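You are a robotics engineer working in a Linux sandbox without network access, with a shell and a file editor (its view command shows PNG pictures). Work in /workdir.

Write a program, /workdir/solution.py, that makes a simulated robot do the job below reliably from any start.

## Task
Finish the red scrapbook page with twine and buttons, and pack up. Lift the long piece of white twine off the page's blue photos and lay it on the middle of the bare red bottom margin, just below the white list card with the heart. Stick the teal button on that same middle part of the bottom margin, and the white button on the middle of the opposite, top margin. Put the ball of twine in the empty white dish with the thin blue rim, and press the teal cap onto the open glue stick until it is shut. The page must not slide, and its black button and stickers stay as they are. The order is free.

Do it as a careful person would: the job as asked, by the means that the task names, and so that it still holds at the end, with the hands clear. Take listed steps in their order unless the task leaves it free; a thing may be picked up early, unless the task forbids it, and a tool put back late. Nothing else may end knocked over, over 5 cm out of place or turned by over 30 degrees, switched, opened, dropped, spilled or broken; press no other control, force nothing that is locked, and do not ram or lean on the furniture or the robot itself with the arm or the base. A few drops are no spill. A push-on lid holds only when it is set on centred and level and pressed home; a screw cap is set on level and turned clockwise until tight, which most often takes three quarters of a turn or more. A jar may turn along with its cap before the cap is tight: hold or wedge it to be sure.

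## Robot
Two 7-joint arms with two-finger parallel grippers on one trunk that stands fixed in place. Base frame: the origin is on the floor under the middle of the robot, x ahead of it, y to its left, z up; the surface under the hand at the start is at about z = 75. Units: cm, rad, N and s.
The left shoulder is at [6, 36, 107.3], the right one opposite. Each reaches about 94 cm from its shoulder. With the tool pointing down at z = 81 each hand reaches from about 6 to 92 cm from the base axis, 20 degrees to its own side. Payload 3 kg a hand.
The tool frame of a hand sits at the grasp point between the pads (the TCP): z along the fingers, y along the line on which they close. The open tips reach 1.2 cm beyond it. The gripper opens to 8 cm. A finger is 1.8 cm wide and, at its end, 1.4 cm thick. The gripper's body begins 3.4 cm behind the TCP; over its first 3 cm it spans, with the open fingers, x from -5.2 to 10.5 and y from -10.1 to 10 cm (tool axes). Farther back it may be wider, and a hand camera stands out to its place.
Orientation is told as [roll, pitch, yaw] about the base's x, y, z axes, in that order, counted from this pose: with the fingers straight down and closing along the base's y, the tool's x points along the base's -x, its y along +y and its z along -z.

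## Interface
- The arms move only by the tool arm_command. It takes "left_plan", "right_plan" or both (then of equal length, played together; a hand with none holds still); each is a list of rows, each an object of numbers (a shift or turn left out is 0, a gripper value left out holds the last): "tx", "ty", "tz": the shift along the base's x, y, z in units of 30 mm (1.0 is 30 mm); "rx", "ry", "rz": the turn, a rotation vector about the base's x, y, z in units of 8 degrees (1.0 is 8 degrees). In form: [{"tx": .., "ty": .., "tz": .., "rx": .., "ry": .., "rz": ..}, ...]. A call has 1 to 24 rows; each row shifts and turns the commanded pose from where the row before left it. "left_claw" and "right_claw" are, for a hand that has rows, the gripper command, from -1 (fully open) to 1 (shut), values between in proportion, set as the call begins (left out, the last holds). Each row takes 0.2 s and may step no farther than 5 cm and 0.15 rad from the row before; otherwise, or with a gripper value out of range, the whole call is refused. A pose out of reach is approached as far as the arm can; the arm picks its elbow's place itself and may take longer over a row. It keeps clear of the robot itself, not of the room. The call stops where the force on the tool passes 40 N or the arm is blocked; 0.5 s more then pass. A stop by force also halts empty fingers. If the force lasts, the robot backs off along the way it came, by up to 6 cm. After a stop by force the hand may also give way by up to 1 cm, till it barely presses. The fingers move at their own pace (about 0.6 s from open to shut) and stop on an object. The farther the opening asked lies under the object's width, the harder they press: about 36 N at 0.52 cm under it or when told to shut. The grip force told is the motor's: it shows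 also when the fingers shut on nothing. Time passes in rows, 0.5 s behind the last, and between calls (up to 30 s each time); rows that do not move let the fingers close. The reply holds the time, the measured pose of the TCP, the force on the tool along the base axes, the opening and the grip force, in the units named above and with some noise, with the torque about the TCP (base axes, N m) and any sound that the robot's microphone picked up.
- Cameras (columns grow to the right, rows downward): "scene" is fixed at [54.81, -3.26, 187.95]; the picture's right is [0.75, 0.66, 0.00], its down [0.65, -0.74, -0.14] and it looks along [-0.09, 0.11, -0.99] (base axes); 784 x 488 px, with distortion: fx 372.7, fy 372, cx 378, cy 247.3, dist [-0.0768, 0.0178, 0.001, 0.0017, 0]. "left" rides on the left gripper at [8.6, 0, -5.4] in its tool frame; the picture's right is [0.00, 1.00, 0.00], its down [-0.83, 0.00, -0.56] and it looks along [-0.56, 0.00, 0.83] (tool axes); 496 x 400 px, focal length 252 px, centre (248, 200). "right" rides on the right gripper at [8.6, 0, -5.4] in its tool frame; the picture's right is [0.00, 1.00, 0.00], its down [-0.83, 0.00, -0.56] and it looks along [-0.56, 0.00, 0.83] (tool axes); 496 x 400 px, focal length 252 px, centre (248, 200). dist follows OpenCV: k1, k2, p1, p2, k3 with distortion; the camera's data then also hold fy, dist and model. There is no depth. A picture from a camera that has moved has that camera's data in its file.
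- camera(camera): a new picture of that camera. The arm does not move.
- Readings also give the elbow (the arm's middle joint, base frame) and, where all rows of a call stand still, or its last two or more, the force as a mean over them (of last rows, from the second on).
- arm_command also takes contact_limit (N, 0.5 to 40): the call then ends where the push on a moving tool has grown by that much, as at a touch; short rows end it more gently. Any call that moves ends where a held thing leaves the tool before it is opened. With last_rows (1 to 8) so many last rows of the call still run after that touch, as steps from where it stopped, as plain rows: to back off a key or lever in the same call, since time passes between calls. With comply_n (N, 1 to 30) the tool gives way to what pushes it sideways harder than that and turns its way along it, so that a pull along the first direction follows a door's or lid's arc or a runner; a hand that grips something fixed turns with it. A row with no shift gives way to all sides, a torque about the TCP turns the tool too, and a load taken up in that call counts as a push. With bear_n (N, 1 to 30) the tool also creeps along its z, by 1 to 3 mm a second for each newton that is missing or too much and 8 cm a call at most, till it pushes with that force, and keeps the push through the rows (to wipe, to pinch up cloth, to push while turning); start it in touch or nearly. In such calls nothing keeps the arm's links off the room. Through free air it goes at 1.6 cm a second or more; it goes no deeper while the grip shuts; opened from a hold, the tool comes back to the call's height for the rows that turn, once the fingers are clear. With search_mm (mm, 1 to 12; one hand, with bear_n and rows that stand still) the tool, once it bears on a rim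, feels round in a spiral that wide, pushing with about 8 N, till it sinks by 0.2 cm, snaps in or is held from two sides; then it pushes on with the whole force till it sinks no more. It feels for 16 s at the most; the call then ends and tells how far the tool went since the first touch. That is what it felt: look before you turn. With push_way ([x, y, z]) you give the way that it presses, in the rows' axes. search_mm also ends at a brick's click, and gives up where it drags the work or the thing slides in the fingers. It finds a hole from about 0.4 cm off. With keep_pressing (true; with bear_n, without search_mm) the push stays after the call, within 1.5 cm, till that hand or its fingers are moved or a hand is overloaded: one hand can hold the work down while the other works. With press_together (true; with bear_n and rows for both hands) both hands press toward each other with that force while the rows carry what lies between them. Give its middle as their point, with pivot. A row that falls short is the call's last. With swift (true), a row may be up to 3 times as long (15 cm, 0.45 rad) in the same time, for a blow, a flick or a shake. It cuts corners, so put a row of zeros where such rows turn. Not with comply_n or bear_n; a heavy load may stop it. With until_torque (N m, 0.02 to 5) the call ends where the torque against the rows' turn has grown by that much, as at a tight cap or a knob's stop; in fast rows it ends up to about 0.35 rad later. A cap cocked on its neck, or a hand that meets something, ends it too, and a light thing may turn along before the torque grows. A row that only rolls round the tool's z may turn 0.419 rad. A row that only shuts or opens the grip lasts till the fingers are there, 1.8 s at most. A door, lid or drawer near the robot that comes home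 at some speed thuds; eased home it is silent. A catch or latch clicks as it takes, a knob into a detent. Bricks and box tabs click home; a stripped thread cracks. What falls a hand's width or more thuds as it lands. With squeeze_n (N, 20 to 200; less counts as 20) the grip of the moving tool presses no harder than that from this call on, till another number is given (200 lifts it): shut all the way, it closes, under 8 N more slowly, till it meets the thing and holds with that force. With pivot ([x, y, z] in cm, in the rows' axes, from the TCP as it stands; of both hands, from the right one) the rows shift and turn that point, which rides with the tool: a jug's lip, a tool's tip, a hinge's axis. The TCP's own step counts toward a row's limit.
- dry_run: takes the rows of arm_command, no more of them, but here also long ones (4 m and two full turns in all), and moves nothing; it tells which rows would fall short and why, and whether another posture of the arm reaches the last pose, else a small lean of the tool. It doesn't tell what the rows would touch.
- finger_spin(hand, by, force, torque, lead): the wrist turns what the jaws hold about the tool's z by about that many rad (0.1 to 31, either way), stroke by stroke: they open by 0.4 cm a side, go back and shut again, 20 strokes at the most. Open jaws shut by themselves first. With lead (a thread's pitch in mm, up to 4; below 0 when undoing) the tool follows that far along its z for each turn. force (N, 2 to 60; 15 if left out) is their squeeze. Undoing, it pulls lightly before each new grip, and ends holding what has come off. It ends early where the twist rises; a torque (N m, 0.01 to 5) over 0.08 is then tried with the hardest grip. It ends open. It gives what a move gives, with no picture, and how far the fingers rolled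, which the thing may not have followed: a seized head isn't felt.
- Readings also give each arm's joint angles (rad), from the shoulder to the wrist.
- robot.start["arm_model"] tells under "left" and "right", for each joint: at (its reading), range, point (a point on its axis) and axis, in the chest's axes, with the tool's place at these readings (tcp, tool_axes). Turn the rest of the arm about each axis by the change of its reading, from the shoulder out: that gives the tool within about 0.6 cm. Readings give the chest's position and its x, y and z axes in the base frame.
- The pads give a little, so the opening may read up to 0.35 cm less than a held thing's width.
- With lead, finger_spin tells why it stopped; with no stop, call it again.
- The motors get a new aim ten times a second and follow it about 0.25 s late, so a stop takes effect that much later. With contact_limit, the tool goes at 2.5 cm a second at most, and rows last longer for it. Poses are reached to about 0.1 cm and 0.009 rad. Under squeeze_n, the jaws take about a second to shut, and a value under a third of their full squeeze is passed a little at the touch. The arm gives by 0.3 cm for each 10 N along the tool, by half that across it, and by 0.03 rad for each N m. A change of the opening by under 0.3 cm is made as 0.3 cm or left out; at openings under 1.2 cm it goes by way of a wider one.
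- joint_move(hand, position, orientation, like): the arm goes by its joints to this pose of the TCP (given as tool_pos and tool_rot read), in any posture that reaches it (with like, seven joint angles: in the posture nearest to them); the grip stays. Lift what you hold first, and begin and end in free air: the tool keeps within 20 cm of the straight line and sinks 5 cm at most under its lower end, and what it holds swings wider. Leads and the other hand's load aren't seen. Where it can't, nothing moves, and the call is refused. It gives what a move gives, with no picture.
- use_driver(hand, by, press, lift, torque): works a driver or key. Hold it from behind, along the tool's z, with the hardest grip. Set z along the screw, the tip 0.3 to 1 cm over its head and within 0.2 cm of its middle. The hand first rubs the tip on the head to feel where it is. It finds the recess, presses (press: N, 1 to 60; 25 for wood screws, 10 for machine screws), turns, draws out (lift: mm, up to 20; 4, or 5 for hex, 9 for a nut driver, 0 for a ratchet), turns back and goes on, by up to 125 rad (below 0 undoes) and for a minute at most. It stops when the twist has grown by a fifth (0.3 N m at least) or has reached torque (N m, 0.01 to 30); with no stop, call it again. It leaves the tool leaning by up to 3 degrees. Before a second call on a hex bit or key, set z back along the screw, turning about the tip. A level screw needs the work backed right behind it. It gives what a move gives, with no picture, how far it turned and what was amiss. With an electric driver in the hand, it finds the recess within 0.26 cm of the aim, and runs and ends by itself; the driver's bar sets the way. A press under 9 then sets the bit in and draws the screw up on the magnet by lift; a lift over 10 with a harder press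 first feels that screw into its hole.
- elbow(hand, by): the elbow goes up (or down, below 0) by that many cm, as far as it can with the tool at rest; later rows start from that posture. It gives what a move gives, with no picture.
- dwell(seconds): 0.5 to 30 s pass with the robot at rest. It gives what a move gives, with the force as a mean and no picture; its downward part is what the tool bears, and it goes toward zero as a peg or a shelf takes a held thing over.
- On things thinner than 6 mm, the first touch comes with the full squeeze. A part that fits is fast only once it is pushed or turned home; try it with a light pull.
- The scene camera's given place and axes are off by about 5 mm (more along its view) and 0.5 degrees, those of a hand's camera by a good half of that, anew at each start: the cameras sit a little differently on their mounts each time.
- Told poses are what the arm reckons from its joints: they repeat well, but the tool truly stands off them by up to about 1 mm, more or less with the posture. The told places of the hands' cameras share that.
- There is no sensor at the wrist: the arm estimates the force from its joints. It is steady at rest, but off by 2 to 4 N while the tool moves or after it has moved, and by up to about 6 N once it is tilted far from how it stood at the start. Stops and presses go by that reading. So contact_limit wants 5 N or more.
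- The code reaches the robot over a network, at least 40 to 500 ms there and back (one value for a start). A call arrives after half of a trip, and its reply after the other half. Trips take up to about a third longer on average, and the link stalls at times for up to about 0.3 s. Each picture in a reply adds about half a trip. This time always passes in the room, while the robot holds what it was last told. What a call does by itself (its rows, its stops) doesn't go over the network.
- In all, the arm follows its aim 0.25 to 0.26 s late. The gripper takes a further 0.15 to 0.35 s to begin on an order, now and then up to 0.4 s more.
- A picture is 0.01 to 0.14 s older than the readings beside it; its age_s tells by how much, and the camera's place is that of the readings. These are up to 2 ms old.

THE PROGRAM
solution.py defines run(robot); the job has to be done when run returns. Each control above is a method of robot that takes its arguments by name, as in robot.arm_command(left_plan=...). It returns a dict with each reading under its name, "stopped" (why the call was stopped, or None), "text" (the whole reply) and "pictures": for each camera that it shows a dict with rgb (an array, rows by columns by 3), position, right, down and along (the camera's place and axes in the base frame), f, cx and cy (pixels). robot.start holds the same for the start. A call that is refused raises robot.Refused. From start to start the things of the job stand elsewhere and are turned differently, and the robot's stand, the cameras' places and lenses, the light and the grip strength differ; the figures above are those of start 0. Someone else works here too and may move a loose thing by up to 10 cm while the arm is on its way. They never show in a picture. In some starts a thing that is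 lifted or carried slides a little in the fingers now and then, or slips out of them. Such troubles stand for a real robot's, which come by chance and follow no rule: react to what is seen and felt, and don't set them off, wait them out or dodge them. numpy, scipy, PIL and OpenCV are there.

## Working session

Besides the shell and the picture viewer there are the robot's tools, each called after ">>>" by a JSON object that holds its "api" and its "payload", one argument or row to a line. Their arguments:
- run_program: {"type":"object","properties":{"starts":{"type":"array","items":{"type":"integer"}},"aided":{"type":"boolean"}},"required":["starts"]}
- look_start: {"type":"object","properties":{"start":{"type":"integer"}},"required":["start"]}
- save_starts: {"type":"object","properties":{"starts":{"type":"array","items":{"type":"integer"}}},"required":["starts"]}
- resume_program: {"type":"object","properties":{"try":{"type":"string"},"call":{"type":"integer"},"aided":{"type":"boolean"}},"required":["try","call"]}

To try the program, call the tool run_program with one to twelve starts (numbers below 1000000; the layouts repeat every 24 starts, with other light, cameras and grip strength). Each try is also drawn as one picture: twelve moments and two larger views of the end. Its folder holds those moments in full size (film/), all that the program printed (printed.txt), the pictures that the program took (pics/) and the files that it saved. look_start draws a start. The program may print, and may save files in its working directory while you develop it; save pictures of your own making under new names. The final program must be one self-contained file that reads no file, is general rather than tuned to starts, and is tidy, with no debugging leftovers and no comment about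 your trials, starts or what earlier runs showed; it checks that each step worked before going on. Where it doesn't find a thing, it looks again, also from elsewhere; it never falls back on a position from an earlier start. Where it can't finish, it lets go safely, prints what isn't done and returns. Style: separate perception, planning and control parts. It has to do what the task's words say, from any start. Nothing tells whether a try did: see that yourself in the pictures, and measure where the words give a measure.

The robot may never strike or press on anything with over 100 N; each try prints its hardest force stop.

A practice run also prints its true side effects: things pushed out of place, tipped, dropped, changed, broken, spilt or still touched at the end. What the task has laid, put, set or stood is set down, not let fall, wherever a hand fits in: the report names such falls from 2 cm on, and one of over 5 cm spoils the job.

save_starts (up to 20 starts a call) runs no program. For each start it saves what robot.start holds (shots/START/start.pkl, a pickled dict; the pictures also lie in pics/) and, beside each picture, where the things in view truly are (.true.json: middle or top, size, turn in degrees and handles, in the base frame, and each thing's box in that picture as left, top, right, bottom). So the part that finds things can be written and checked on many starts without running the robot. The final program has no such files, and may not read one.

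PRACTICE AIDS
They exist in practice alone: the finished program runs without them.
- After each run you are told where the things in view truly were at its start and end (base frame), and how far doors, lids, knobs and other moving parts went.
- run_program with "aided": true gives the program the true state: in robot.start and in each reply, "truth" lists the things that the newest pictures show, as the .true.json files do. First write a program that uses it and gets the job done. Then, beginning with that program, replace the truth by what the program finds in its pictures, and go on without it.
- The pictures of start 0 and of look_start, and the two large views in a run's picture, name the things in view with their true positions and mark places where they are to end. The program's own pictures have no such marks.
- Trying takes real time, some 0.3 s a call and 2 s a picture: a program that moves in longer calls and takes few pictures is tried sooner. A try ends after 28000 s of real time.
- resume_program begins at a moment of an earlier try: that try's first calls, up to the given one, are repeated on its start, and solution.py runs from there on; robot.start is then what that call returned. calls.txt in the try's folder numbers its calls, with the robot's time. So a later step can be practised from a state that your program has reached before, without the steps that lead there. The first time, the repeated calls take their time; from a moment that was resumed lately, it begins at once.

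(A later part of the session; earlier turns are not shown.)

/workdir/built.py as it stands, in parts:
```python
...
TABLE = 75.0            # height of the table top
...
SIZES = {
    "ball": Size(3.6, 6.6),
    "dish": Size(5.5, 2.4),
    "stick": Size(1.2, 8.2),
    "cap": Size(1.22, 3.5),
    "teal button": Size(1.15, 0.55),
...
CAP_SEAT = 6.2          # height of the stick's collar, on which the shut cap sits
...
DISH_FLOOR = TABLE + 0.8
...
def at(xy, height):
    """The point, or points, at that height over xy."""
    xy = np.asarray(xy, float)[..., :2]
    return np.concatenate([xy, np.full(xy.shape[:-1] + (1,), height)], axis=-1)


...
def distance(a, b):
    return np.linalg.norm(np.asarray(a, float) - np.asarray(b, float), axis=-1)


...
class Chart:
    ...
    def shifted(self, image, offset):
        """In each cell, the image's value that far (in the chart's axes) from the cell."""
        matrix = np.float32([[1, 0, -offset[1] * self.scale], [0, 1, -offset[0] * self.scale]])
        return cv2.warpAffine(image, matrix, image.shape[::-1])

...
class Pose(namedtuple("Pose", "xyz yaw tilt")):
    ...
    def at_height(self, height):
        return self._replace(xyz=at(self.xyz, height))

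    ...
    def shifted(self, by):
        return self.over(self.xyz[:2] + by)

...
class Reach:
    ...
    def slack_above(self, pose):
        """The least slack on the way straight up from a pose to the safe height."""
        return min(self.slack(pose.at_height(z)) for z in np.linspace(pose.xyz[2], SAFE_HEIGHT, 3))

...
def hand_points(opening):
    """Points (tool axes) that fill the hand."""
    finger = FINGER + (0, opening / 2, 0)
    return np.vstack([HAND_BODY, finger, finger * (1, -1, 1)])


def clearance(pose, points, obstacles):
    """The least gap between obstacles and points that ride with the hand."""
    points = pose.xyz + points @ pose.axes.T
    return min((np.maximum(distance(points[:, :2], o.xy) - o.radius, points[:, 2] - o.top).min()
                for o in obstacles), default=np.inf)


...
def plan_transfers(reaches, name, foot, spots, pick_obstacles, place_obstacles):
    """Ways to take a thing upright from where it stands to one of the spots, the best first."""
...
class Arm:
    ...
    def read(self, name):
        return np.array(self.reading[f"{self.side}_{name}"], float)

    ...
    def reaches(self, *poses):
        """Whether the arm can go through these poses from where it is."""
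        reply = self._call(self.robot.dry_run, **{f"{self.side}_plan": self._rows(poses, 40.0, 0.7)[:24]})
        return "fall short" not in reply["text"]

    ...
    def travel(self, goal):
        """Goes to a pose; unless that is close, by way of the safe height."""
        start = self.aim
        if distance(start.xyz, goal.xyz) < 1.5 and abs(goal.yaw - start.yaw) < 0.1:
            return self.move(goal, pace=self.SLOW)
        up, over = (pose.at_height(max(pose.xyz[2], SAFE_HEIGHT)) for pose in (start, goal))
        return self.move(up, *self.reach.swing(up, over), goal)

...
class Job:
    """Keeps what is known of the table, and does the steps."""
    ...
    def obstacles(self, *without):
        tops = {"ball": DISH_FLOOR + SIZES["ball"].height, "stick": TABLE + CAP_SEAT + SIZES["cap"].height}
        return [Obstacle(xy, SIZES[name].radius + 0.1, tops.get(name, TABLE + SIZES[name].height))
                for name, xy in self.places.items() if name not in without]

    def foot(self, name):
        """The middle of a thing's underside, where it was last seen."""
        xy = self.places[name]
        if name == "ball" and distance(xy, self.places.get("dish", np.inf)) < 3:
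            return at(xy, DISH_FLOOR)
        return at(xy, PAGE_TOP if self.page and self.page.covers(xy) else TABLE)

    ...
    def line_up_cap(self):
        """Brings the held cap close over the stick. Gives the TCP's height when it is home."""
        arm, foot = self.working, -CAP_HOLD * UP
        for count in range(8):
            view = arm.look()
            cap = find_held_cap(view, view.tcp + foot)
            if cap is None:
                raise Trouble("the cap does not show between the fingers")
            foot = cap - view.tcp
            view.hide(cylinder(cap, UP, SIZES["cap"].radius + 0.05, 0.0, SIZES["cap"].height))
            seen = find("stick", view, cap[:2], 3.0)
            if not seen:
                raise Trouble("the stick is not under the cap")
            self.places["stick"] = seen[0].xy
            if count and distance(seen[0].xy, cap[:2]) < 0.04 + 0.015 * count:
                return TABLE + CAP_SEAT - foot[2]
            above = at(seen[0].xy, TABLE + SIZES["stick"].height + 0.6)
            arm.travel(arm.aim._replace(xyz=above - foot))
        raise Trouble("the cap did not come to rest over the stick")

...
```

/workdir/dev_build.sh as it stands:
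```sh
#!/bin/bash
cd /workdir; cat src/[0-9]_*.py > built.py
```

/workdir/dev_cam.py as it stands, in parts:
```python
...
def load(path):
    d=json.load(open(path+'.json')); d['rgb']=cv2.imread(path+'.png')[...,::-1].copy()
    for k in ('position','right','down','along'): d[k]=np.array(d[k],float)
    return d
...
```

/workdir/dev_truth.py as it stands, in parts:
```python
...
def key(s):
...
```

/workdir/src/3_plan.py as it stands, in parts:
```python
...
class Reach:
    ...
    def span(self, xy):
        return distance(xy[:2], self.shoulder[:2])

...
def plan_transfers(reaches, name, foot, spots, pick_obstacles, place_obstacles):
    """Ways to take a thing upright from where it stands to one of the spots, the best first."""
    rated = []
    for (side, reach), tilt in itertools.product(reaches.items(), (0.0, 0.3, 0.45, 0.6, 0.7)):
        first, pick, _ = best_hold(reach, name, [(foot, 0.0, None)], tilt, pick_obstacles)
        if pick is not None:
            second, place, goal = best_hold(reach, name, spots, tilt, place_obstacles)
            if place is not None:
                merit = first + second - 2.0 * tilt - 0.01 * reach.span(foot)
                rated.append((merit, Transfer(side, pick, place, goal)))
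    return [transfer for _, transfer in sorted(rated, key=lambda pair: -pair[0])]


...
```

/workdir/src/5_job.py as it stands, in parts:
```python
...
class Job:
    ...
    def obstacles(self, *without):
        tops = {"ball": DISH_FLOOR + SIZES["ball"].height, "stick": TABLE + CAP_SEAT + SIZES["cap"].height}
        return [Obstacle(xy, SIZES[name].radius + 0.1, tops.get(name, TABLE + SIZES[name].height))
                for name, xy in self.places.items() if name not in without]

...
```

```bash
cd /workdir && python - <<'E'
p='src/5_job.py'; s=open(p).read()
s=s.replace('''            if count and distance(seen[0].xy, cap[:2]) < 0.04 + 0.015 * count:
                return TABLE + CAP_SEAT - foot[2]
            above = at(seen[0].xy, TABLE + SIZES["stick"].height + 0.6)
            arm.travel(arm.aim._replace(xyz=above - foot))
''','''            miss = seen[0].xy - cap[:2]
            if count and np.linalg.norm(miss) < 0.04 + 0.015 * count:
                return TABLE + CAP_SEAT - foot[2]
            arm.travel(arm.aim.shifted(miss).at_height(TABLE + SIZES["stick"].height + 0.6 - foot[2]))
''')
open(p,'w').write(s)
E
./dev_build.sh; python dev_plan.py | cut -c1-215 | grep -E 'cap . t0.(45|70)'; python - <<'E'
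from built import *
import pickle
from dev_truth import key
np.set_printoptions(precision=1,suppress=True,linewidth=200)
class R: pass
for s in range(24):
    r=R(); r.start=pickle.load(open(f'shots/{s}/start.pkl','rb')); J=Job(r); k=key(s)
    d=k['bm'][:2]-[56.8,5.4]; k.setdefault('cap',np.r_[d+[42,-24],0])
    J.places={n:k[n.split()[0]][:2] for n in SIZES}; J.places['ball']=J.places['dish']
    T=plan_transfers(J.reaches,'cap',J.foot('cap'),[(at(J.places['stick'],81.2),0,None)],J.obstacles('cap'),J.obstacles('cap','stick'))
    if T[0].pick.tilt>0.4: print(s,J.places['cap'],J.places['stick'],[(t.side[0],t.pick.tilt,round(J.reaches[t.side].slack_above(t.pick),1),round(J.reaches[t.side].slack_above(t.place),1),round(clearance(t.pick,hand_points(4.6),J.obstacles('cap')),1)) for t in T])
E
```

```text
10 ball l t0.45 y0.0>0.0 c7.4 s2.8,7.7 h4 | cap r t0.70 y-1.0>0.0 c1.9 s6.5,9.0 h9 | teal r t0.00 y0.0>-0.8 c3.2 s2.6,5.6 h3 | whit r t0.45 y0.0>3.1 c4.6 s9.0,0.8 h3 | [-0. -0.] 0.6s
17 ball l t0.30 y0.0>0.0 c2.9 s6.0,5.5 h4 | cap r t0.45 y0.3>0.0 c2.1 s7.4,8.2 h9 | teal r t0.00 y0.0>-0.8 c9.0 s3.3,6.4 h2 | whit l t0.45 y0.5>3.1 c3.5 s9.0,2.5 h2 | [-0. -0.] 0.6s
18 ball l t0.30 y0.0>0.0 c7.4 s5.7,6.0 h4 | cap r t0.45 y0.0>-0.0 c8.3 s7.3,4.9 h9 | teal r t0.00 y-0.0>-0.8 c5.1 s4.9,5.6 h2 | whit r t0.45 y0.0>3.1 c3.5 s9.0,0.8 h2 | [-0. -0.] 0.6s
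21 ball l t0.45 y0.0>0.0 c3.9 s4.4,6.7 h4 | cap r t0.45 y0.0>0.0 c4.9 s7.1,4.7 h9 | teal r t0.00 y0.0>-0.8 c9.0 s1.8,5.0 h2 | whit r t0.45 y0.0>3.1 c2.6 s6.5,2.7 h2 | [-0. -0.] 0.5s
10 [ 42. -24.] [ 38.4 -19.8] [('r', 0.7, np.float64(6.5), np.float64(10.0), np.float64(1.9)), ('r', 0.3, np.float64(5.2), np.float64(6.8), np.float64(0.7)), ('r', 0.45, np.float64(7.1), np.float64(8.3), np.float64(0.8)), ('r', 0.6, np.float64(8.1), np.float64(9.5), np.float64(1.1)), ('r', 0.0, np.float64(0.3), np.float64(2.5), np.float64(0.3))]
17 [ 42. -19.] [ 35.1 -17.1] [('r', 0.45, np.float64(7.4), np.float64(8.2), np.float64(2.1)), ('l', 0.3, np.float64(5.0), np.float64(6.9), np.float64(2.1)), ('r', 0.3, np.float64(5.6), np.float64(6.6), np.float64(1.5)), ('l', 0.0, np.float64(5.0), np.float64(5.9), np.float64(1.0)), ('l', 0.45, np.float64(3.4), np.float64(6.9), np.float64(2.1)), ('r', 0.6, np.float64(8.8), np.float64(9.3), np.float64(2.1)), ('r', 0.7, np.float64(9.7), np.float64(9.9), np.float64(2.4)), ('r', 0.0, np.float64(0.7), np.float64(2.3), np.float64(1.1)), ('l', 0.6, np.float64(3.2), np.float64(5.1), np.float64(2.0)), ('l', 0.7, np.float64(4.2), np.float64(3.0), np.float64(2.5))]
18 [ 42.  -23.9] [ 25.9 -19.6] [('r', 0.45, np.float64(7.3), np.float64(4.9), np.float64(8.3)), ('r', 0.3, np.float64(5.4), np.float64(1.5), np.float64(7.6)), ('l', 0.0, np.float64(0.1), np.float64(4.4), np.float64(7.7)), ('r', 0.6, np.float64(8.8), np.float64(8.2), np.float64(9.3)), ('r', 0.7, np.float64(9.5), np.float64(9.4), np.float64(9.2)), ('l', 0.3, np.float64(0.1), np.float64(4.4), np.float64(8.9)), ('l', 0.45, np.float64(0.1), np.float64(4.4), np.float64(7.5)), ('l', 0.6, np.float64(0.1), np.float64(4.4), np.float64(8.9)), ('l', 0.7, np.float64(0.1), np.float64(4.4), np.float64(4.8))]
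21 [ 42.  -28.9] [ 29.1 -24.9] [('r', 0.45, np.float64(7.1), np.float64(4.7), np.float64(4.9)), ('r', 0.3, np.float64(5.2), np.float64(1.3), np.float64(4.2)), ('r', 0.6, np.float64(8.6), np.float64(8.1), np.float64(6.0)), ('r', 0.7, np.float64(9.4), np.float64(9.4), np.float64(6.7))]
```

```bash
cd /workdir && python - <<'E'
p='src/3_plan.py'; s=open(p).read()
s=s.replace('''                merit = first + second - 2.0 * tilt - 0.01 * reach.span(foot)
''','''                hides_stick = name == "cap" and tilt > 0.5
                merit = first + second - 2.0 * tilt - 0.01 * reach.span(foot) - 3.0 * hides_stick
''')
open(p,'w').write(s)
p='src/5_job.py'; s=open(p).read()
s=s.replace('''        tops = {"ball": DISH_FLOOR + SIZES["ball"].height, "stick": TABLE + CAP_SEAT + SIZES["cap"].height}
''','''        tops = {"ball": DISH_FLOOR + SIZES["ball"].height}
        if "cap" not in self.places:
            tops["stick"] = TABLE + CAP_SEAT + SIZES["cap"].height
''')
open(p,'w').write(s)
E
./dev_build.sh; python dev_plan.py | sed 's/.*| \(cap[^|]*\)|.*/\1/' | awk '{print $2,$3,$5}' | sort | uniq -c | sort -k3,3 | head -30; python dev_mock.py 0 8
cat > solution.py <<'E'
import sys; sys.path.insert(0,'/workdir')
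import numpy as np, dev_run, built as B
V=[(t,f) for f in (0,np.pi) for t in (-0.9,-0.6,-0.3,0.3,0.6,0.9)]
def tweak(n,spy):
    v=V[n%len(V)]; B.LAY_TURN,B.PINCH_FLIP=v; spy.f.write(f'variant {v}\n')
def run(robot): dev_run.run(robot,tweak)
E
rm -rf /tmp/tickets/*
```

```text
      1 l t0.00 c2.5
      1 l t0.00 c3.2
      1 r t0.00 c3.4
      1 r t0.00 c3.5
      1 r t0.30 c1.8
      1 r t0.30 c1.9
      1 r t0.30 c2.3
      1 r t0.30 c2.4
      1 r t0.30 c2.7
      1 r t0.30 c3.0
      1 r t0.30 c3.2
      1 r t0.30 c3.3
      1 r t0.30 c3.9
      1 r t0.30 c4.8
      1 r t0.30 c5.7
      2 r t0.30 c2.5
      2 r t0.30 c3.7
      1 r t0.45 c4.9
      1 r t0.45 c8.3
      3 r t0.45 c2.1
All done.
start 8 calls 170 time 381
```

>>> {"api": "run_program", "payload": {
  "starts": [73,75,77,80,82,83,84,85,89,90,92,93],
  "aided": true
}}

```text
start 73: the program ran to its end; ended at 1501 s after 610 calls; force stops 0; side effects: none; picture: runs/020_start73/film.png
truly, at the start (base frame, cm): long piece of twine middle [72.8, -18.0, 75.5]; page bottom margin top [61.8, -9.5, 75.0], turned -95.0 degrees; self-adhesive button middle [51.8, -29.2, 75.3], turned -123.0 degrees; page top margin top [87.5, -15.4, 75.0], turned -95.0 degrees; self-adhesive button middle [40.5, -1.6, 75.3], turned 165.0 degrees; ball of twine middle [47.7, 20.2, 78.3], turned 154.0 degrees; bead dish middle [44.1, 42.9, 76.2], turned 176.0 degrees; glue stick middle [38.2, -34.8, 79.1], turned -122.0 degrees; glue stick cap middle [47.0, -39.0, 76.7], turned -90.0 degrees; self-adhesive button middle [72.0, -43.5, 75.3], turned -90.0 degrees; self-adhesive button middle [72.5, -48.5, 75.3], turned -65.0 degrees; ticket booth sticker middle [73.3, -23.1, 75.6], turned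 -90.0 degrees; scrapbook page middle [74.6, -12.0, 75.2], turned -95.0 degrees; self-adhesive button middle [67.1, -7.5, 75.4], turned -70.0 degrees; film strip paper middle [64.3, 19.0, 75.0], its own corners [[61.6, 19.8, 75.0], [62.7, 16.6, 75.0], [67.0, 18.1, 75.0], [66.0, 21.4, 75.0]], 100% lying open; card middle [81.0, -48.0, 75.0], turned -86.0 degrees
truly, at the end (base frame, cm): long piece of twine middle [60.2, -5.6, 75.1]; page bottom margin top [62.8, -9.0, 75.0], turned -97.0 degrees; self-adhesive button middle [88.5, -14.9, 75.3], turned 61.0 degrees; page top margin top [88.3, -15.7, 75.0], turned -97.0 degrees; self-adhesive button middle [62.9, -8.5, 75.3], turned -158.0 degrees; ball of twine middle [44.3, 43.0, 79.1], turned -175.0 degrees; bead dish middle [44.1, 42.9, 76.2], turned 176.0 degrees; glue stick middle [38.1, -34.7, 79.1], turned -122.0 degrees; glue stick cap middle [38.1, -34.7, 83.0], turned -99.0 degrees; blank photo paper middle [63.0, 56.5, 75.0], turned -84.0 degrees; desk cleaner bottle trigger middle [70.9, 74.0, 93.0], turned to -0.0 degrees (shut 0.0, open 20.0); sponge middle [59.5, 72.5, 76.4]
truly, parts that move: desk cleaner bottle trigger turns from 0 (shut) to 20 (open) degrees: -0 at the start, -0 to -0 on the way, -0 at the end
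To lay the twine: the fingers do not get at the twine.
Not done: lay the twine; keep the page from sliding.

start 75: the program ran to its end; ended at 315 s after 172 calls; force stops 0; side effects: none; picture: runs/020_start75/film.png
truly, at the start (base frame, cm): long piece of twine middle [67.8, -3.1, 75.5]; page bottom margin top [56.8, 5.4, 75.0], turned -95.0 degrees; self-adhesive button middle [45.2, 5.5, 75.3], turned 134.0 degrees; page top margin top [82.5, -0.4, 75.0], turned -95.0 degrees; self-adhesive button middle [40.0, 8.0, 75.3], turned -90.0 degrees; ball of twine middle [41.1, 29.1, 78.3], turned -41.0 degrees; bead dish middle [26.7, 16.8, 76.2], turned 85.0 degrees; glue stick middle [45.2, -14.7, 79.1], turned -53.0 degrees; glue stick cap middle [42.0, -24.0, 76.7], turned -90.0 degrees; brown tape roll middle [68.7, 28.6, 75.3], turned -90.0 degrees; film strip paper middle [59.3, 33.9, 75.0], its own corners [[56.6, 34.8, 75.0], [57.7, 31.6, 75.0], [62.0, 33.1, 75.0], [61.0, 36.3, 75.0]], 100% lying open; paper film frame middle [63.2, 35.6, 75.3], its own corners [[61.7, 36.1, 75.2], [62.1, 34.4, 75.2], [64.6, 35.1, 75.3], [64.2, 36.9, 75.3]], 100% lying open; paper camera middle [59.3, 36.2, 75.2], its own corners [[57.5, 38.4, 75.2], [56.4, 35.8, 75.2], [61.1, 33.9, 75.2], [62.2, 36.5, 75.3]], 100% lying open; paper pennant middle [59.6, 36.7, 75.2], its own corners [[58.3, 36.7, 75.2], [58.3, 36.5, 75.2], [61.4, 35.5, 75.3], [60.4, 38.1, 75.2]], 100% lying open; paper clock face middle [59.5, 36.6, 75.1], its own corners [[58.1, 37.9, 75.1], [58.1, 35.1, 75.1], [61.0, 35.2, 75.2], [61.0, 38.1, 75.2]], 100% lying open; round paper tag middle [62.7, 37.9, 75.3], its own corners [[60.8, 39.8, 75.2], [60.7, 35.8, 75.3], [64.7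, 36.0, 75.4], [64.7, 40.1, 75.3]], 100% lying open
truly, at the end (base frame, cm): long piece of twine middle [56.3, 6.4, 75.2]; page bottom margin top [56.8, 5.4, 75.0], turned -95.0 degrees; self-adhesive button middle [45.2, 5.5, 75.3], turned 134.0 degrees; page top margin top [82.5, -0.4, 75.0], turned -95.0 degrees; self-adhesive button middle [40.0, 8.0, 75.3], turned -90.0 degrees; ball of twine middle [26.8, 16.7, 79.1], turned -73.0 degrees; bead dish middle [26.7, 16.8, 76.2], turned 85.0 degrees; glue stick middle [45.1, -14.8, 79.1], turned -53.0 degrees; self-adhesive button middle [62.1, 7.5, 75.4], turned -70.0 degrees; heart sticker middle [65.3, 5.0, 75.2], turned -90.0 degrees; short piece of twine middle [64.1, 8.7, 75.3]; scrapbook page middle [69.7, 3.0, 75.2], turned -95.0 degrees; ticket booth sticker middle [68.3, -8.1, 75.6], turned -90.0 degrees; star sticker middle [80.3, 9.9, 75.3], turned -90.0 degrees; glue stick cap middle [45.1, -14.8, 83.0], turned -95.0 degrees; brown tape roll middle [68.7, 28.6, 75.3], turned -90.0 degrees
truly, parts that move: punch lever turns from -14 (shut) to 0 (open) degrees: -14 at the start, -14 to -14 on the way, -14 at the end; punch ram slides from -1 (shut) to 14 (open) mm: 12.2 at the start, 12.2 to 12.2 on the way, 12.2 at the end
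To put the ball in the dish: the dish is not to be seen.
To put the ball in the dish: the dish is not to be seen.
To put the ball in the dish: the dish is not to be seen.
To lay the twine: the right hand did not get to [61.4  2.9 83.7]: it fell short.
CRASH KeyError('margin')

start 77: the program ran to its end; ended at 213 s after 105 calls; force stops 0; side effects: none; picture: runs/020_start77/film.png
truly, at the start (base frame, cm): long piece of twine middle [67.8, -3.1, 75.5]; page bottom margin top [56.8, 5.4, 75.0], turned -95.0 degrees; self-adhesive button middle [47.5, -20.2, 75.3], turned 172.0 degrees; page top margin top [82.5, -0.4, 75.0], turned -95.0 degrees; self-adhesive button middle [33.9, 16.7, 75.3], turned -69.0 degrees; ball of twine middle [26.8, 5.1, 78.3], turned -146.0 degrees; bead dish middle [38.7, 46.1, 76.2], turned -39.0 degrees; glue stick middle [33.7, -16.8, 79.1], turned 33.0 degrees; film strip paper middle [59.3, 33.9, 75.0], its own corners [[56.6, 34.8, 75.0], [57.7, 31.6, 75.0], [62.0, 33.1, 75.0], [61.0, 36.3, 75.0]], 100% lying open; paper camera middle [59.3, 36.2, 75.2], its own corners [[57.5, 38.4, 75.2], [56.4, 35.8, 75.2], [61.1, 33.9, 75.2], [62.2, 36.5, 75.3]], 100% lying open; paper pennant middle [59.6, 36.7, 75.2], its own corners [[58.3, 36.7, 75.2], [58.3, 36.5, 75.2], [61.4, 35.5, 75.3], [60.4, 38.1, 75.2]], 100% lying open; paper film frame middle [63.2, 35.6, 75.3], its own corners [[61.7, 36.1, 75.2], [62.1, 34.4, 75.2], [64.6, 35.1, 75.3], [64.2, 36.9, 75.3]], 100% lying open; black paper offcut middle [56.6, 38.6, 75.0], its own corners [[52.5, 39.2, 75.0], [55.8, 35.1, 75.0], [60.4, 37.5, 75.0], [57.6, 42.7, 75.0]], 100% lying open; brown tape roll middle [68.7, 28.6, 75.3], turned -90.0 degrees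; self-adhesive button middle [62.1, 7.5, 75.4], turned -70.0 degrees; round paper tag middle [62.7, 37.9, 75.3], its own corners [[60.8, 39.8, 75.2], [60.7, 35.8, 75.3], [64.7, 36.0, 75.4], [64.7, 40.1, 75.3]], 100% lying open
truly, at the end (base frame, cm): long piece of twine middle [58.1, 5.4, 75.1]; page bottom margin top [56.8, 5.3, 75.0], turned -95.0 degrees; self-adhesive button middle [47.5, -20.2, 75.3], turned 172.0 degrees; page top margin top [82.5, -0.4, 75.0], turned -95.0 degrees; self-adhesive button middle [33.9, 16.7, 75.3], turned -69.0 degrees; ball of twine middle [42.6, 41.5, 79.1], turned -81.0 degrees; bead dish middle [42.4, 41.5, 76.2], turned -35.0 degrees; self-adhesive button middle [62.1, 7.5, 75.4], turned -70.0 degrees; heart sticker middle [65.3, 4.9, 75.2], turned -90.0 degrees; short piece of twine middle [64.1, 8.6, 75.3]; scrapbook page middle [69.7, 2.9, 75.2], turned -95.0 degrees; ticket booth sticker middle [68.3, -8.2, 75.6], turned -90.0 degrees; star sticker middle [80.3, 9.9, 75.3], turned -90.0 degrees; brown tape roll middle [68.7, 28.6, 75.3], turned -90.0 degrees; checked paper scrap middle [91.2, 8.0, 75.0], its own corners [[90.1, 12.5, 75.0], [88.8, 4.1, 75.0], [92.3, 3.5, 75.0], [93.6, 11.9, 75.0]], 100% lying open; self-adhesive button middle [67.0, -28.5, 75.3], turned -90.0 degrees
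truly, parts that move: right wall lamp head turns from -35 (shut) to 35 (open) degrees: 0 at the start, 0 to 0 on the way, 0 at the end; punch lever turns from -14 (shut) to 0 (open) degrees: -14 at the start, -14 to -14 on the way, -14 at the end
To lay the twine: the right hand did not get to [61.8  2.6 83.7]: it fell short.
CRASH KeyError('margin')

start 80: the program ran to its end; ended at 586 s after 268 calls; force stops 0; side effects: none; picture: runs/020_start80/film.png
truly, at the start (base frame, cm): long piece of twine middle [72.8, -3.1, 75.5]; page bottom margin top [61.8, 5.4, 75.0], turned -95.0 degrees; self-adhesive button middle [50.1, -3.8, 75.3], turned -58.0 degrees; page top margin top [87.5, -0.4, 75.0], turned -95.0 degrees; self-adhesive button middle [44.5, 3.6, 75.3], turned 65.0 degrees; ball of twine middle [35.5, 17.2, 78.3], turned -139.0 degrees; bead dish middle [40.0, 48.7, 76.2], turned 134.0 degrees; glue stick middle [42.0, -18.3, 79.1], turned -30.0 degrees; self-adhesive button middle [72.0, -28.5, 75.3], turned -90.0 degrees; self-adhesive button middle [72.5, -33.5, 75.3], turned -65.0 degrees; ticket booth sticker middle [73.3, -8.1, 75.6], turned -90.0 degrees; glue stick cap middle [47.0, -24.0, 76.7], turned -90.0 degrees; film strip paper middle [64.3, 33.9, 75.0], its own corners [[61.6, 34.8, 75.0], [62.7, 31.6, 75.0], [67.0, 33.1, 75.0], [66.0, 36.3, 75.0]], 100% lying open; paper camera middle [64.3, 36.2, 75.2], its own corners [[62.5, 38.4, 75.2], [61.4, 35.8, 75.2], [66.1, 33.9, 75.2], [67.2, 36.5, 75.3]], 100% lying open; black paper offcut middle [61.6, 38.6, 75.0], its own corners [[57.5, 39.2, 75.0], [60.8, 35.1, 75.0], [65.4, 37.5, 75.0], [62.6, 42.7, 75.0]], 100% lying open; card middle [81.0, -33.0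, 75.0], turned -86.0 degrees
truly, at the end (base frame, cm): long piece of twine middle [62.8, 7.7, 75.1]; page bottom margin top [62.0, 5.5, 75.0], turned -95.0 degrees; self-adhesive button middle [86.8, -2.2, 75.3], turned 116.0 degrees; page top margin top [87.7, -0.4, 75.0], turned -95.0 degrees; self-adhesive button middle [62.2, 5.4, 75.3], turned 92.0 degrees; ball of twine middle [40.1, 48.8, 79.1], turned -85.0 degrees; bead dish middle [40.0, 48.7, 76.2], turned 134.0 degrees; glue stick middle [41.9, -18.4, 79.1], turned -29.0 degrees; glue stick cap middle [41.9, -18.4, 83.0], turned -64.0 degrees; paper word strip middle [61.0, 41.4, 75.1], its own corners [[60.8, 42.8, 75.1], [60.7, 40.0, 75.1], [61.2, 39.9, 75.1], [61.3, 42.8, 75.1]], 100% lying open; paper label middle [61.9, 40.8, 75.2], its own corners [[61.9, 42.2, 75.2], [61.4, 39.5, 75.2], [61.9, 39.3, 75.2], [62.4, 42.1, 75.2]], 100% lying open; card strip middle [63.0, -56.5, 75.0], turned -93.0 degrees; black paper offcut middle [61.6, 38.6, 75.0], its own corners [[57.5, 39.2, 75.0], [60.8, 35.1, 75.0], [65.4, 37.5, 75.0], [62.6, 42.7, 75.0]], 100% lying open; starry paper card middle [63.8, 42.6, 75.1], its own corners [[61.7, 46.1, 75.1], [61.3, 38.6, 75.1], [66.0, 39.1, 75.2], [66.2, 46.6, 75.2]], 100% lying open; white tape roll middle [64.5, 41.8, 75.7], turned -90.0 degrees; seat ticket middle [64.2, 41.1, 75.2], its own corners [[63.0, 43.3, 75.2], [63.6, 38.6, 75.2], [65.2, 38.9, 75.2], [65.1, 43.6, 75.2]], 100% lying open
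truly, parts that move: punch lever turns from -14 (shut) to 0 (open) degrees: -14 at the start, -14 to -14 on the way, -14 at the end; punch ram slides from -1 (shut) to 14 (open) mm: 12.2 at the start, 12.2 to 12.2 on the way, 12.2 at the end
To stick on the white button: the fingers shut to 0.0 cm, not on the white button.
All done.

start 82: the program ran to its end; ended at 359 s after 179 calls; force stops 0; side effects: none; picture: runs/020_start82/film.png
truly, at the start (base frame, cm): long piece of twine middle [67.8, -3.1, 75.5]; page bottom margin top [56.8, 5.4, 75.0], turned -95.0 degrees; self-adhesive button middle [42.4, 5.8, 75.3], turned 21.0 degrees; page top margin top [82.5, -0.4, 75.0], turned -95.0 degrees; self-adhesive button middle [33.0, 7.6, 75.3], turned 45.0 degrees; ball of twine middle [27.2, 26.1, 78.3], turned 179.0 degrees; bead dish middle [43.5, 44.2, 76.2], turned -163.0 degrees; glue stick middle [38.4, -19.8, 79.1], turned 75.0 degrees; ticket booth sticker middle [68.3, -8.1, 75.6], turned -90.0 degrees; self-adhesive button middle [67.0, -28.5, 75.3], turned -90.0 degrees; glue stick cap middle [42.0, -24.0, 76.7], turned -90.0 degrees; scrapbook page middle [69.6, 3.0, 75.2], turned -95.0 degrees; self-adhesive button middle [67.5, -33.5, 75.3], turned -65.0 degrees; film strip paper middle [59.3, 33.9, 75.0], its own corners [[56.6, 34.8, 75.0], [57.7, 31.6, 75.0], [62.0, 33.1, 75.0], [61.0, 36.3, 75.0]], 100% lying open; paper camera middle [59.3, 36.2, 75.2], its own corners [[57.5, 38.4, 75.2], [56.4, 35.8, 75.2], [61.1, 33.9, 75.2], [62.2, 36.5, 75.3]], 100% lying open; heart sticker middle [65.3, 5.0, 75.2], turned -90.0 degrees
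truly, at the end (base frame, cm): long piece of twine middle [58.8, 5.7, 75.2]; page bottom margin top [56.8, 5.3, 75.0], turned -95.0 degrees; self-adhesive button middle [42.4, 5.8, 75.3], turned 21.0 degrees; self-adhesive button middle [33.0, 7.6, 75.3], turned 45.0 degrees; ball of twine middle [43.6, 44.3, 79.1], turned -144.0 degrees; bead dish middle [43.5, 44.2, 76.2], turned -163.0 degrees; glue stick middle [38.4, -19.8, 79.1], turned 75.0 degrees; self-adhesive button middle [62.1, 7.5, 75.4], turned -70.0 degrees; heart sticker middle [65.3, 4.9, 75.2], turned -90.0 degrees; short piece of twine middle [64.1, 8.6, 75.3]; scrapbook page middle [69.6, 2.9, 75.2], turned -95.0 degrees; ticket booth sticker middle [68.3, -8.2, 75.6], turned -90.0 degrees; star sticker middle [80.3, 9.9, 75.3], turned -90.0 degrees; brown tape roll middle [68.7, 28.6, 75.3], turned -90.0 degrees; checked paper scrap middle [91.2, 8.0, 75.0], its own corners [[90.1, 12.5, 75.0], [88.8, 4.1, 75.0], [92.3, 3.5, 75.0], [93.6, 11.9, 75.0]], 100% lying open; film strip paper middle [59.3, 33.9, 75.0], its own corners [[56.6, 34.8, 75.0], [57.7, 31.6, 75.0], [62.0, 33.1, 75.0], [61.0, 36.3, 75.0]], 100% lying open
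truly, parts that move: punch lever turns from -14 (shut) to 0 (open) degrees: -14 at the start, -14 to -14 on the way, -14 at the end
To shut the glue stick: the cap does not show between the fingers.
To shut the glue stick: the cap does not show between the fingers.
To shut the glue stick: the cap does not show between the fingers.
To shut the glue stick: the cap does not show between the fingers.
To lay the twine: the right hand did not get to [61.7  2.7 83.7]: it fell short.
CRASH KeyError('margin')

start 83: the program ran to its end; ended at 941 s after 422 calls; force stops 0; side effects: none; picture: runs/020_start83/film.png
truly, at the start (base frame, cm): long piece of twine middle [67.8, -13.1, 75.5]; page bottom margin top [56.8, -4.6, 75.0], turned -95.0 degrees; self-adhesive button middle [38.7, -18.2, 75.3], turned 179.0 degrees; page top margin top [82.5, -10.4, 75.0], turned -95.0 degrees; self-adhesive button middle [33.8, 1.2, 75.3], turned 126.0 degrees; ball of twine middle [42.6, 6.4, 78.3], turned 63.0 degrees; bead dish middle [32.6, 34.8, 76.2], turned -15.0 degrees; glue stick middle [34.4, -28.7, 79.1], turned -63.0 degrees; glue stick cap middle [42.0, -34.0, 76.7], turned -90.0 degrees; self-adhesive button middle [62.1, -2.5, 75.4], turned -70.0 degrees; short piece of twine middle [64.1, -1.3, 75.3]; film strip paper middle [59.3, 23.9, 75.0], its own corners [[56.6, 24.8, 75.0], [57.7, 21.6, 75.0], [62.0, 23.1, 75.0], [61.0, 26.3, 75.0]], 100% lying open; brown tape roll middle [68.7, 18.6, 75.3], turned -90.0 degrees; paper camera middle [59.3, 26.2, 75.2], its own corners [[57.5, 28.4, 75.2], [56.4, 25.8, 75.2], [61.1, 23.9, 75.2], [62.2, 26.5, 75.3]], 100% lying open; paper pennant middle [59.6, 26.7, 75.2], its own corners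 [[58.3, 26.7, 75.2], [58.3, 26.5, 75.2], [61.4, 25.5, 75.3], [60.4, 28.1, 75.2]], 100% lying open; paper film frame middle [63.2, 25.6, 75.3], its own corners [[61.7, 26.1, 75.2], [62.1, 24.4, 75.2], [64.6, 25.1, 75.3], [64.2, 26.9, 75.3]], 100% lying open
truly, at the end (base frame, cm): long piece of twine middle [57.4, -3.1, 75.1]; page bottom margin top [57.0, -4.5, 75.0], turned -95.0 degrees; self-adhesive button middle [82.5, -10.6, 75.3], turned -11.0 degrees; page top margin top [82.7, -10.3, 75.0], turned -95.0 degrees; self-adhesive button middle [56.6, -4.5, 75.3], turned 74.0 degrees; ball of twine middle [32.6, 35.0, 79.1], turned 103.0 degrees; bead dish middle [32.6, 34.8, 76.2], turned -15.0 degrees; glue stick middle [34.3, -28.8, 79.1], turned -63.0 degrees; glue stick cap middle [34.3, -28.8, 83.0], turned -79.0 degrees; blank photo paper middle [58.0, 61.5, 75.0], turned -84.0 degrees; card strip middle [58.0, -66.5, 75.0], turned -93.0 degrees; paper label middle [56.9, 30.8, 75.2], its own corners [[56.9, 32.2, 75.2], [56.4, 29.5, 75.2], [56.9, 29.3, 75.2], [57.4, 32.1, 75.2]], 100% lying open; starry paper card middle [58.8, 32.6, 75.1], its own corners [[56.7, 36.1, 75.1], [56.2, 28.6, 75.1], [61.0, 29.1, 75.2], [61.2, 36.6, 75.2]], 100% lying open; white tape roll middle [59.5, 31.8, 75.7], turned -90.0 degrees; paper ticket middle [59.5, 31.9, 75.2], its own corners [[57.6, 32.7, 75.2], [59.5, 29.7, 75.2], [61.4, 31.0, 75.3], [59.4, 34.0, 75.2]], 100% lying open; seat ticket middle [59.2, 31.1, 75.2], its own corners [[58.0, 33.3, 75.2], [58.6, 28.6, 75.2], [60.2, 28.9, 75.2], [60.1, 33.6, 75.2]], 100% lying open
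To put the ball in the dish: the left hand did not get to [33.  34.8 83.1]: stopped in row 9 (left hand): the held thing left the tool; the commanded pose is now the measured one.
In getting clear: the ball slipped out of the fingers.
All done.

start 84: the program ran to its end; ended at 1102 s after 584 calls; force stops 0; side effects: none; picture: runs/020_start84/film.png
truly, at the start (base frame, cm): long piece of twine middle [67.8, 1.9, 75.5]; page bottom margin top [56.8, 10.4, 75.0], turned -95.0 degrees; self-adhesive button middle [45.9, 8.5, 75.3], turned -11.0 degrees; page top margin top [82.5, 4.6, 75.0], turned -95.0 degrees; self-adhesive button middle [28.4, 13.2, 75.3], turned -144.0 degrees; ball of twine middle [36.6, 11.9, 78.3], turned -156.0 degrees; bead dish middle [37.6, 47.1, 76.2], turned -10.0 degrees; glue stick middle [35.7, -14.9, 79.1], turned -102.0 degrees; glue stick cap middle [42.0, -19.0, 76.7], turned -90.0 degrees; film strip paper middle [59.3, 38.9, 75.0], its own corners [[56.6, 39.8, 75.0], [57.7, 36.6, 75.0], [62.0, 38.1, 75.0], [61.0, 41.3, 75.0]], 100% lying open; paper camera middle [59.3, 41.2, 75.2], its own corners [[57.5, 43.4, 75.2], [56.4, 40.8, 75.2], [61.1, 38.9, 75.2], [62.2, 41.5, 75.3]], 100% lying open; self-adhesive button middle [67.0, -23.5, 75.3], turned -90.0 degrees; black paper offcut middle [56.6, 43.6, 75.0], its own corners [[52.5, 44.2, 75.0], [55.8, 40.1, 75.0], [60.4, 42.5, 75.0], [57.6, 47.7, 75.0]], 100% lying open; ticket booth sticker middle [68.3, -3.1, 75.6], turned -90.0 degrees; paper label middle [56.9, 45.8, 75.2], its own corners [[56.9, 47.2, 75.2], [56.4, 44.5, 75.2], [56.9, 44.3, 75.2], [57.4, 47.1, 75.2]], 100% lying open; paper film frame middle [63.2, 40.6, 75.3],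 its own corners [[61.7, 41.1, 75.2], [62.1, 39.4, 75.2], [64.6, 40.1, 75.3], [64.2, 41.9, 75.3]], 100% lying open
truly, at the end (base frame, cm): long piece of twine middle [57.2, 11.2, 75.2]; page bottom margin top [57.3, 10.8, 75.0], turned -96.0 degrees; self-adhesive button middle [82.6, 4.6, 75.3], turned 136.0 degrees; page top margin top [83.0, 4.8, 75.0], turned -96.0 degrees; self-adhesive button middle [55.9, 10.4, 75.3], turned 149.0 degrees; ball of twine middle [37.6, 47.2, 79.1], turned -98.0 degrees; bead dish middle [37.6, 47.1, 76.2], turned -10.0 degrees; glue stick middle [35.7, -14.9, 79.1], turned -102.0 degrees; paper word strip middle [56.0, 46.4, 75.1], its own corners [[55.8, 47.8, 75.1], [55.7, 45.0, 75.1], [56.2, 44.9, 75.1], [56.3, 47.8, 75.1]], 100% lying open; paper label middle [56.9, 45.8, 75.2], its own corners [[56.9, 47.2, 75.2], [56.4, 44.5, 75.2], [56.9, 44.3, 75.2], [57.4, 47.1, 75.2]], 100% lying open; black paper offcut middle [56.6, 43.6, 75.0], its own corners [[52.5, 44.2, 75.0], [55.8, 40.1, 75.0], [60.4, 42.5, 75.0], [57.6, 47.7, 75.0]], 100% lying open; card strip middle [58.0, -51.5, 75.0], turned -93.0 degrees; small paper flag middle [57.4, 44.3, 75.2], its own corners [[57.0, 44.0, 75.2], [57.0, 43.9, 75.2], [57.8, 43.6, 75.2], [57.7, 45.7, 75.2]], 100% lying open; white tape roll middle [59.5, 46.8, 75.7], turned -90.0 degrees; starry paper card middle [58.8, 47.6, 75.1], its own corners [[56.7, 51.1, 75.1], [56.3, 43.6, 75.1], [61.0, 44.1, 75.2], [61.2, 51.6, 75.2]], 100% lying open; seat ticket middle [59.2, 46.1, 75.2], its own corners [[58.0, 48.3, 75.2], [58.6, 43.6, 75.2], [60.2, 43.9, 75.2], [60.1, 48.6, 75.2]], 100% lying open
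To shut the glue stick: the stick does not show from close by.
To shut the glue stick: the stick does not show from close by.
To shut the glue stick: the stick does not show from close by.
To shut the glue stick: the stick does not show from close by.
To shut the glue stick: the stick does not show from close by.
To shut the glue stick: the stick does not show from close by.
To shut the glue stick: the stick does not show from close by.
To shut the glue stick: the stick does not show from close by.
Not done: shut the glue stick.

start 85: the program ran to its end; ended at 316 s after 158 calls; force stops 0; side effects: none; picture: runs/020_start85/film.png
truly, at the start (base frame, cm): long piece of twine middle [72.8, -8.0, 75.5]; page bottom margin top [61.8, 0.5, 75.0], turned -95.0 degrees; self-adhesive button middle [46.4, -18.7, 75.3], turned 102.0 degrees; page top margin top [87.5, -5.4, 75.0], turned -95.0 degrees; self-adhesive button middle [44.5, 7.9, 75.3], turned 36.0 degrees; ball of twine middle [38.3, -5.4, 78.3], turned -149.0 degrees; bead dish middle [39.6, 41.3, 76.2], turned 151.0 degrees; glue stick middle [35.5, -24.1, 79.1], turned -147.0 degrees; glue stick cap middle [47.0, -29.0, 76.7], turned -90.0 degrees; self-adhesive button middle [67.1, 2.5, 75.4], turned -70.0 degrees; short piece of twine middle [69.1, 3.7, 75.3]; brown tape roll middle [73.7, 23.6, 75.3], turned -90.0 degrees; self-adhesive button middle [72.0, -33.5, 75.3], turned -90.0 degrees; self-adhesive button middle [72.5, -38.5, 75.3], turned -65.0 degrees; film strip paper middle [64.3, 29.0, 75.0], its own corners [[61.6, 29.8, 75.0], [62.7, 26.6, 75.0], [67.0, 28.1, 75.0], [66.0, 31.4, 75.0]], 100% lying open; heart sticker middle [70.3, 0.0, 75.2], turned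 -90.0 degrees
truly, at the end (base frame, cm): long piece of twine middle [61.4, 0.2, 75.1]; page bottom margin top [61.8, 0.5, 75.0], turned -95.0 degrees; self-adhesive button middle [46.4, -18.7, 75.3], turned 102.0 degrees; self-adhesive button middle [44.5, 7.9, 75.3], turned 36.0 degrees; ball of twine middle [39.6, 41.3, 79.1], turned -88.0 degrees; bead dish middle [39.6, 41.3, 76.2], turned 151.0 degrees; self-adhesive button middle [67.1, 2.6, 75.4], turned -70.0 degrees; heart sticker middle [70.3, 0.0, 75.2], turned -90.0 degrees; short piece of twine middle [69.1, 3.7, 75.3]; scrapbook page middle [74.6, -2.0, 75.2], turned -95.0 degrees; ticket booth sticker middle [73.3, -13.1, 75.6], turned -90.0 degrees; brown tape roll middle [73.7, 23.6, 75.3], turned -90.0 degrees; checked paper scrap middle [96.2, 3.0, 75.0], its own corners [[95.1, 7.5, 75.0], [93.8, -0.9, 75.0], [97.3, -1.5, 75.0], [98.6, 6.9, 75.0]], 100% lying open; self-adhesive button middle [72.0, -33.5, 75.3], turned -90.0 degrees; film strip paper middle [64.3, 29.0, 75.0], its own corners [[61.6, 29.8, 75.0], [62.7, 26.6, 75.0], [67.0, 28.1, 75.0], [66.0, 31.4, 75.0]], 100% lying open; thin tape roll middle [81.7, 25.7, 75.3], turned -90.0 degrees
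To shut the glue stick: the cap did not go over the neck of the stick.
To shut the glue stick: the cap did not go over the neck of the stick.
To lay the twine: the right hand did not get to [66.3 -2.6 83.7]: it fell short.
CRASH KeyError('margin')

start 89: the program ran to its end; ended at 1714 s after 814 calls; force stops 0; side effects: none; picture: runs/020_start89/film.png
truly, at the start (base frame, cm): long piece of twine middle [67.8, 1.9, 75.5]; page bottom margin top [56.8, 10.4, 75.0], turned -95.0 degrees; self-adhesive button middle [43.8, -8.4, 75.3], turned 58.0 degrees; page top margin top [82.5, 4.6, 75.0], turned -95.0 degrees; self-adhesive button middle [33.0, 11.7, 75.3], turned -47.0 degrees; ball of twine middle [40.7, 16.1, 78.3], turned -116.0 degrees; bead dish middle [34.6, 57.1, 76.2], turned 115.0 degrees; glue stick middle [35.1, -17.1, 79.1], turned 57.0 degrees; glue stick cap middle [42.0, -19.0, 76.7], turned -90.0 degrees; film strip paper middle [59.3, 38.9, 75.0], its own corners [[56.6, 39.8, 75.0], [57.7, 36.6, 75.0], [62.0, 38.1, 75.0], [61.0, 41.3, 75.0]], 100% lying open; paper camera middle [59.3, 41.2, 75.2], its own corners [[57.5, 43.4, 75.2], [56.4, 40.8, 75.2], [61.1, 38.9, 75.2], [62.2, 41.5, 75.3]], 100% lying open; paper pennant middle [59.6, 41.7, 75.2], its own corners [[58.3, 41.7, 75.2], [58.3, 41.5, 75.2], [61.4, 40.5, 75.3], [60.4, 43.1, 75.2]], 100% lying open; black paper offcut middle [56.6, 43.6, 75.0], its own corners [[52.5, 44.2, 75.0], [55.8, 40.1, 75.0], [60.4, 42.5, 75.0], [57.6, 47.7, 75.0]], 100% lying open; self-adhesive button middle [67.0, -23.5, 75.3], turned -90.0 degrees; paper film frame middle [63.2, 40.6, 75.3], its own corners [[61.7, 41.1, 75.2], [62.1, 39.4, 75.2], [64.6, 40.1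, 75.3], [64.2, 41.9, 75.3]], 100% lying open; self-adhesive button middle [62.1, 12.5, 75.4], turned -70.0 degrees
truly, at the end (base frame, cm): long piece of twine middle [55.8, 11.4, 75.1]; page bottom margin top [59.1, 12.9, 75.0], turned -100.0 degrees; self-adhesive button middle [83.9, 4.9, 75.3], turned 156.0 degrees; page top margin top [84.2, 5.0, 75.0], turned -100.0 degrees; self-adhesive button middle [58.6, 10.0, 75.3], turned -115.0 degrees; ball of twine middle [33.5, 49.0, 79.1], turned -61.0 degrees; bead dish middle [33.4, 49.0, 76.2], turned 104.0 degrees; glue stick middle [35.1, -17.1, 79.1], turned 57.0 degrees; paper word strip middle [56.0, 46.4, 75.1], its own corners [[55.8, 47.8, 75.1], [55.7, 45.0, 75.1], [56.2, 44.9, 75.1], [56.3, 47.8, 75.1]], 100% lying open; paper label middle [56.9, 45.8, 75.2], its own corners [[56.9, 47.2, 75.2], [56.4, 44.5, 75.2], [56.9, 44.3, 75.2], [57.4, 47.1, 75.2]], 100% lying open; black paper offcut middle [56.6, 43.6, 75.0], its own corners [[52.5, 44.2, 75.0], [55.8, 40.1, 75.0], [60.4, 42.5, 75.0], [57.6, 47.7, 75.0]], 100% lying open; small paper flag middle [57.4, 44.3, 75.2], its own corners [[57.0, 44.0, 75.2], [57.0, 43.9, 75.2], [57.8, 43.6, 75.2], [57.7, 45.7, 75.2]], 100% lying open; card strip middle [58.0, -51.5, 75.0], turned -93.0 degrees; white tape roll middle [59.5, 46.8, 75.7], turned -90.0 degrees; starry paper card middle [58.8, 47.6, 75.1], its own corners [[56.7, 51.1, 75.1], [56.3, 43.6, 75.1], [61.0, 44.1, 75.2], [61.2, 51.6, 75.2]], 100% lying open; seat ticket middle [59.2, 46.1, 75.2], its own corners [[58.0, 48.3, 75.2], [58.6, 43.6, 75.2], [60.2, 43.9, 75.2], [60.1, 48.6, 75.2]], 100% lying open
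truly, parts that move: press crank turns from 0 (shut) to 360 (open) degrees: 0 at the start, 0 to 0 on the way, 0 at the end
To shut the glue stick: the stick does not show from close by.
To shut the glue stick: the stick does not show from close by.
To shut the glue stick: the stick does not show from close by.
To shut the glue stick: the stick does not show from close by.
To shut the glue stick: the stick does not show from close by.
To shut the glue stick: the stick does not show from close by.
To shut the glue stick: the stick does not show from close by.
To shut the glue stick: the cap does not show between the fingers.
Not done: lay the twine; shut the glue stick; keep the page from sliding.

start 90: the program ran to its end; ended at 322 s after 153 calls; force stops 0; side effects: none; picture: runs/020_start90/film.png
truly, at the start (base frame, cm): long piece of twine middle [67.8, -3.1, 75.5]; page bottom margin top [56.8, 5.4, 75.0], turned -95.0 degrees; self-adhesive button middle [47.4, -0.6, 75.3], turned -63.0 degrees; page top margin top [82.5, -0.4, 75.0], turned -95.0 degrees; self-adhesive button middle [45.0, 12.4, 75.3], turned -132.0 degrees; ball of twine middle [27.8, 4.4, 78.3], turned -73.0 degrees; bead dish middle [42.7, 49.3, 76.2], turned -97.0 degrees; glue stick middle [25.9, -19.6, 79.1], turned 60.0 degrees; glue stick cap middle [42.0, -24.0, 76.7], turned -90.0 degrees; film strip paper middle [59.3, 33.9, 75.0], its own corners [[56.6, 34.8, 75.0], [57.7, 31.6, 75.0], [62.0, 33.1, 75.0], [61.0, 36.3, 75.0]], 100% lying open; paper camera middle [59.3, 36.2, 75.2], its own corners [[57.5, 38.4, 75.2], [56.4, 35.8, 75.2], [61.1, 33.9, 75.2], [62.2, 36.5, 75.3]], 100% lying open; paper pennant middle [59.6, 36.7, 75.2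], its own corners [[58.3, 36.7, 75.2], [58.3, 36.5, 75.2], [61.4, 35.5, 75.3], [60.4, 38.1, 75.2]], 100% lying open; black paper offcut middle [56.6, 38.6, 75.0], its own corners [[52.5, 39.2, 75.0], [55.8, 35.1, 75.0], [60.4, 37.5, 75.0], [57.6, 42.7, 75.0]], 100% lying open; paper film frame middle [63.2, 35.6, 75.3], its own corners [[61.7, 36.1, 75.2], [62.1, 34.4, 75.2], [64.6, 35.1, 75.3], [64.2, 36.9, 75.3]], 100% lying open; paper label middle [56.9, 40.8, 75.2], its own corners [[56.9, 42.2, 75.2], [56.4, 39.5, 75.2], [56.9, 39.3, 75.2], [57.4, 42.1, 75.2]], 100% lying open; round paper tag middle [62.7, 37.9, 75.3], its own corners [[60.8, 39.8, 75.2], [60.7, 35.8, 75.3], [64.7, 36.0, 75.4], [64.7, 40.1, 75.3]], 100% lying open
truly, at the end (base frame, cm): long piece of twine middle [57.3, 4.3, 75.1]; page bottom margin top [57.0, 5.5, 75.0], turned -95.0 degrees; self-adhesive button middle [47.4, -0.6, 75.3], turned -63.0 degrees; page top margin top [82.7, -0.4, 75.0], turned -95.0 degrees; self-adhesive button middle [45.0, 12.4, 75.3], turned -132.0 degrees; ball of twine middle [42.7, 49.3, 79.1], turned 3.0 degrees; bead dish middle [42.7, 49.3, 76.2], turned -97.0 degrees; glue stick middle [25.9, -19.5, 79.1], turned 60.0 degrees; self-adhesive button middle [62.3, 7.6, 75.4], turned -70.0 degrees; heart sticker middle [65.5, 5.0, 75.2], turned -90.0 degrees; short piece of twine middle [64.3, 8.7, 75.3]; scrapbook page middle [69.8, 3.0, 75.2], turned -95.0 degrees; ticket booth sticker middle [68.5, -8.1, 75.6], turned -90.0 degrees; star sticker middle [80.5, 10.0, 75.3], turned -90.0 degrees; brown tape roll middle [68.7, 28.6, 75.3], turned -90.0 degrees; checked paper scrap middle [91.2, 8.0, 75.0], its own corners [[90.1, 12.5, 75.0], [88.8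, 4.1, 75.0], [92.3, 3.5, 75.0], [93.6, 11.9, 75.0]], 100% lying open
truly, parts that move: punch lever turns from -14 (shut) to 0 (open) degrees: -14 at the start, -14 to -14 on the way, -14 at the end
To shut the glue stick: the cap does not show between the fingers.
To shut the glue stick: the cap does not show between the fingers.
To lay the twine: the right hand did not get to [61.8  3.  83.7]: it fell short.
CRASH KeyError('margin')

start 92: the program ran to its end; ended at 789 s after 431 calls; force stops 0; side effects: none; picture: runs/020_start92/film.png
truly, at the start (base frame, cm): long piece of twine middle [67.8, -8.0, 75.5]; page bottom margin top [56.8, 0.5, 75.0], turned -95.0 degrees; self-adhesive button middle [38.0, -2.6, 75.3], turned -36.0 degrees; page top margin top [82.5, -5.4, 75.0], turned -95.0 degrees; self-adhesive button middle [28.5, 5.5, 75.3], turned 173.0 degrees; ball of twine middle [27.9, 20.2, 78.3], turned -99.0 degrees; bead dish middle [44.1, 28.7, 76.2], turned -49.0 degrees; glue stick middle [31.1, -25.3, 79.1], turned 23.0 degrees; brown tape roll middle [68.7, 23.6, 75.3], turned -90.0 degrees; paper film frame middle [63.2, 30.6, 75.3], its own corners [[61.7, 31.2, 75.2], [62.1, 29.4, 75.2], [64.6, 30.1, 75.3], [64.2, 31.9, 75.3]], 100% lying open; film strip paper middle [59.3, 29.0, 75.0], its own corners [[56.6, 29.8, 75.0], [57.7, 26.6, 75.0], [62.0, 28.1, 75.0], [61.0, 31.4, 75.0]], 100% lying open; round paper tag middle [62.7, 32.9, 75.3], its own corners [[60.7, 34.8, 75.2], [60.7, 30.8, 75.3], [64.7, 31.0, 75.4], [64.7, 35.1, 75.3]], 100% lying open; paper pennant middle [59.6, 31.7, 75.2], its own corners [[58.3, 31.7, 75.2], [58.3, 31.5, 75.2], [61.3, 30.5, 75.3], [60.4, 33.1, 75.2]], 100%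 lying open; paper camera middle [59.3, 31.2, 75.2], its own corners [[57.5, 33.4, 75.2], [56.4, 30.8, 75.2], [61.1, 29.0, 75.2], [62.2, 31.5, 75.3]], 100% lying open; spare zip pull middle [68.9, 33.5, 75.5], turned -116.0 degrees; paper clock face middle [59.5, 31.6, 75.1], its own corners [[58.1, 33.0, 75.1], [58.1, 30.1, 75.1], [61.0, 30.2, 75.2], [61.0, 33.1, 75.2]], 100% lying open
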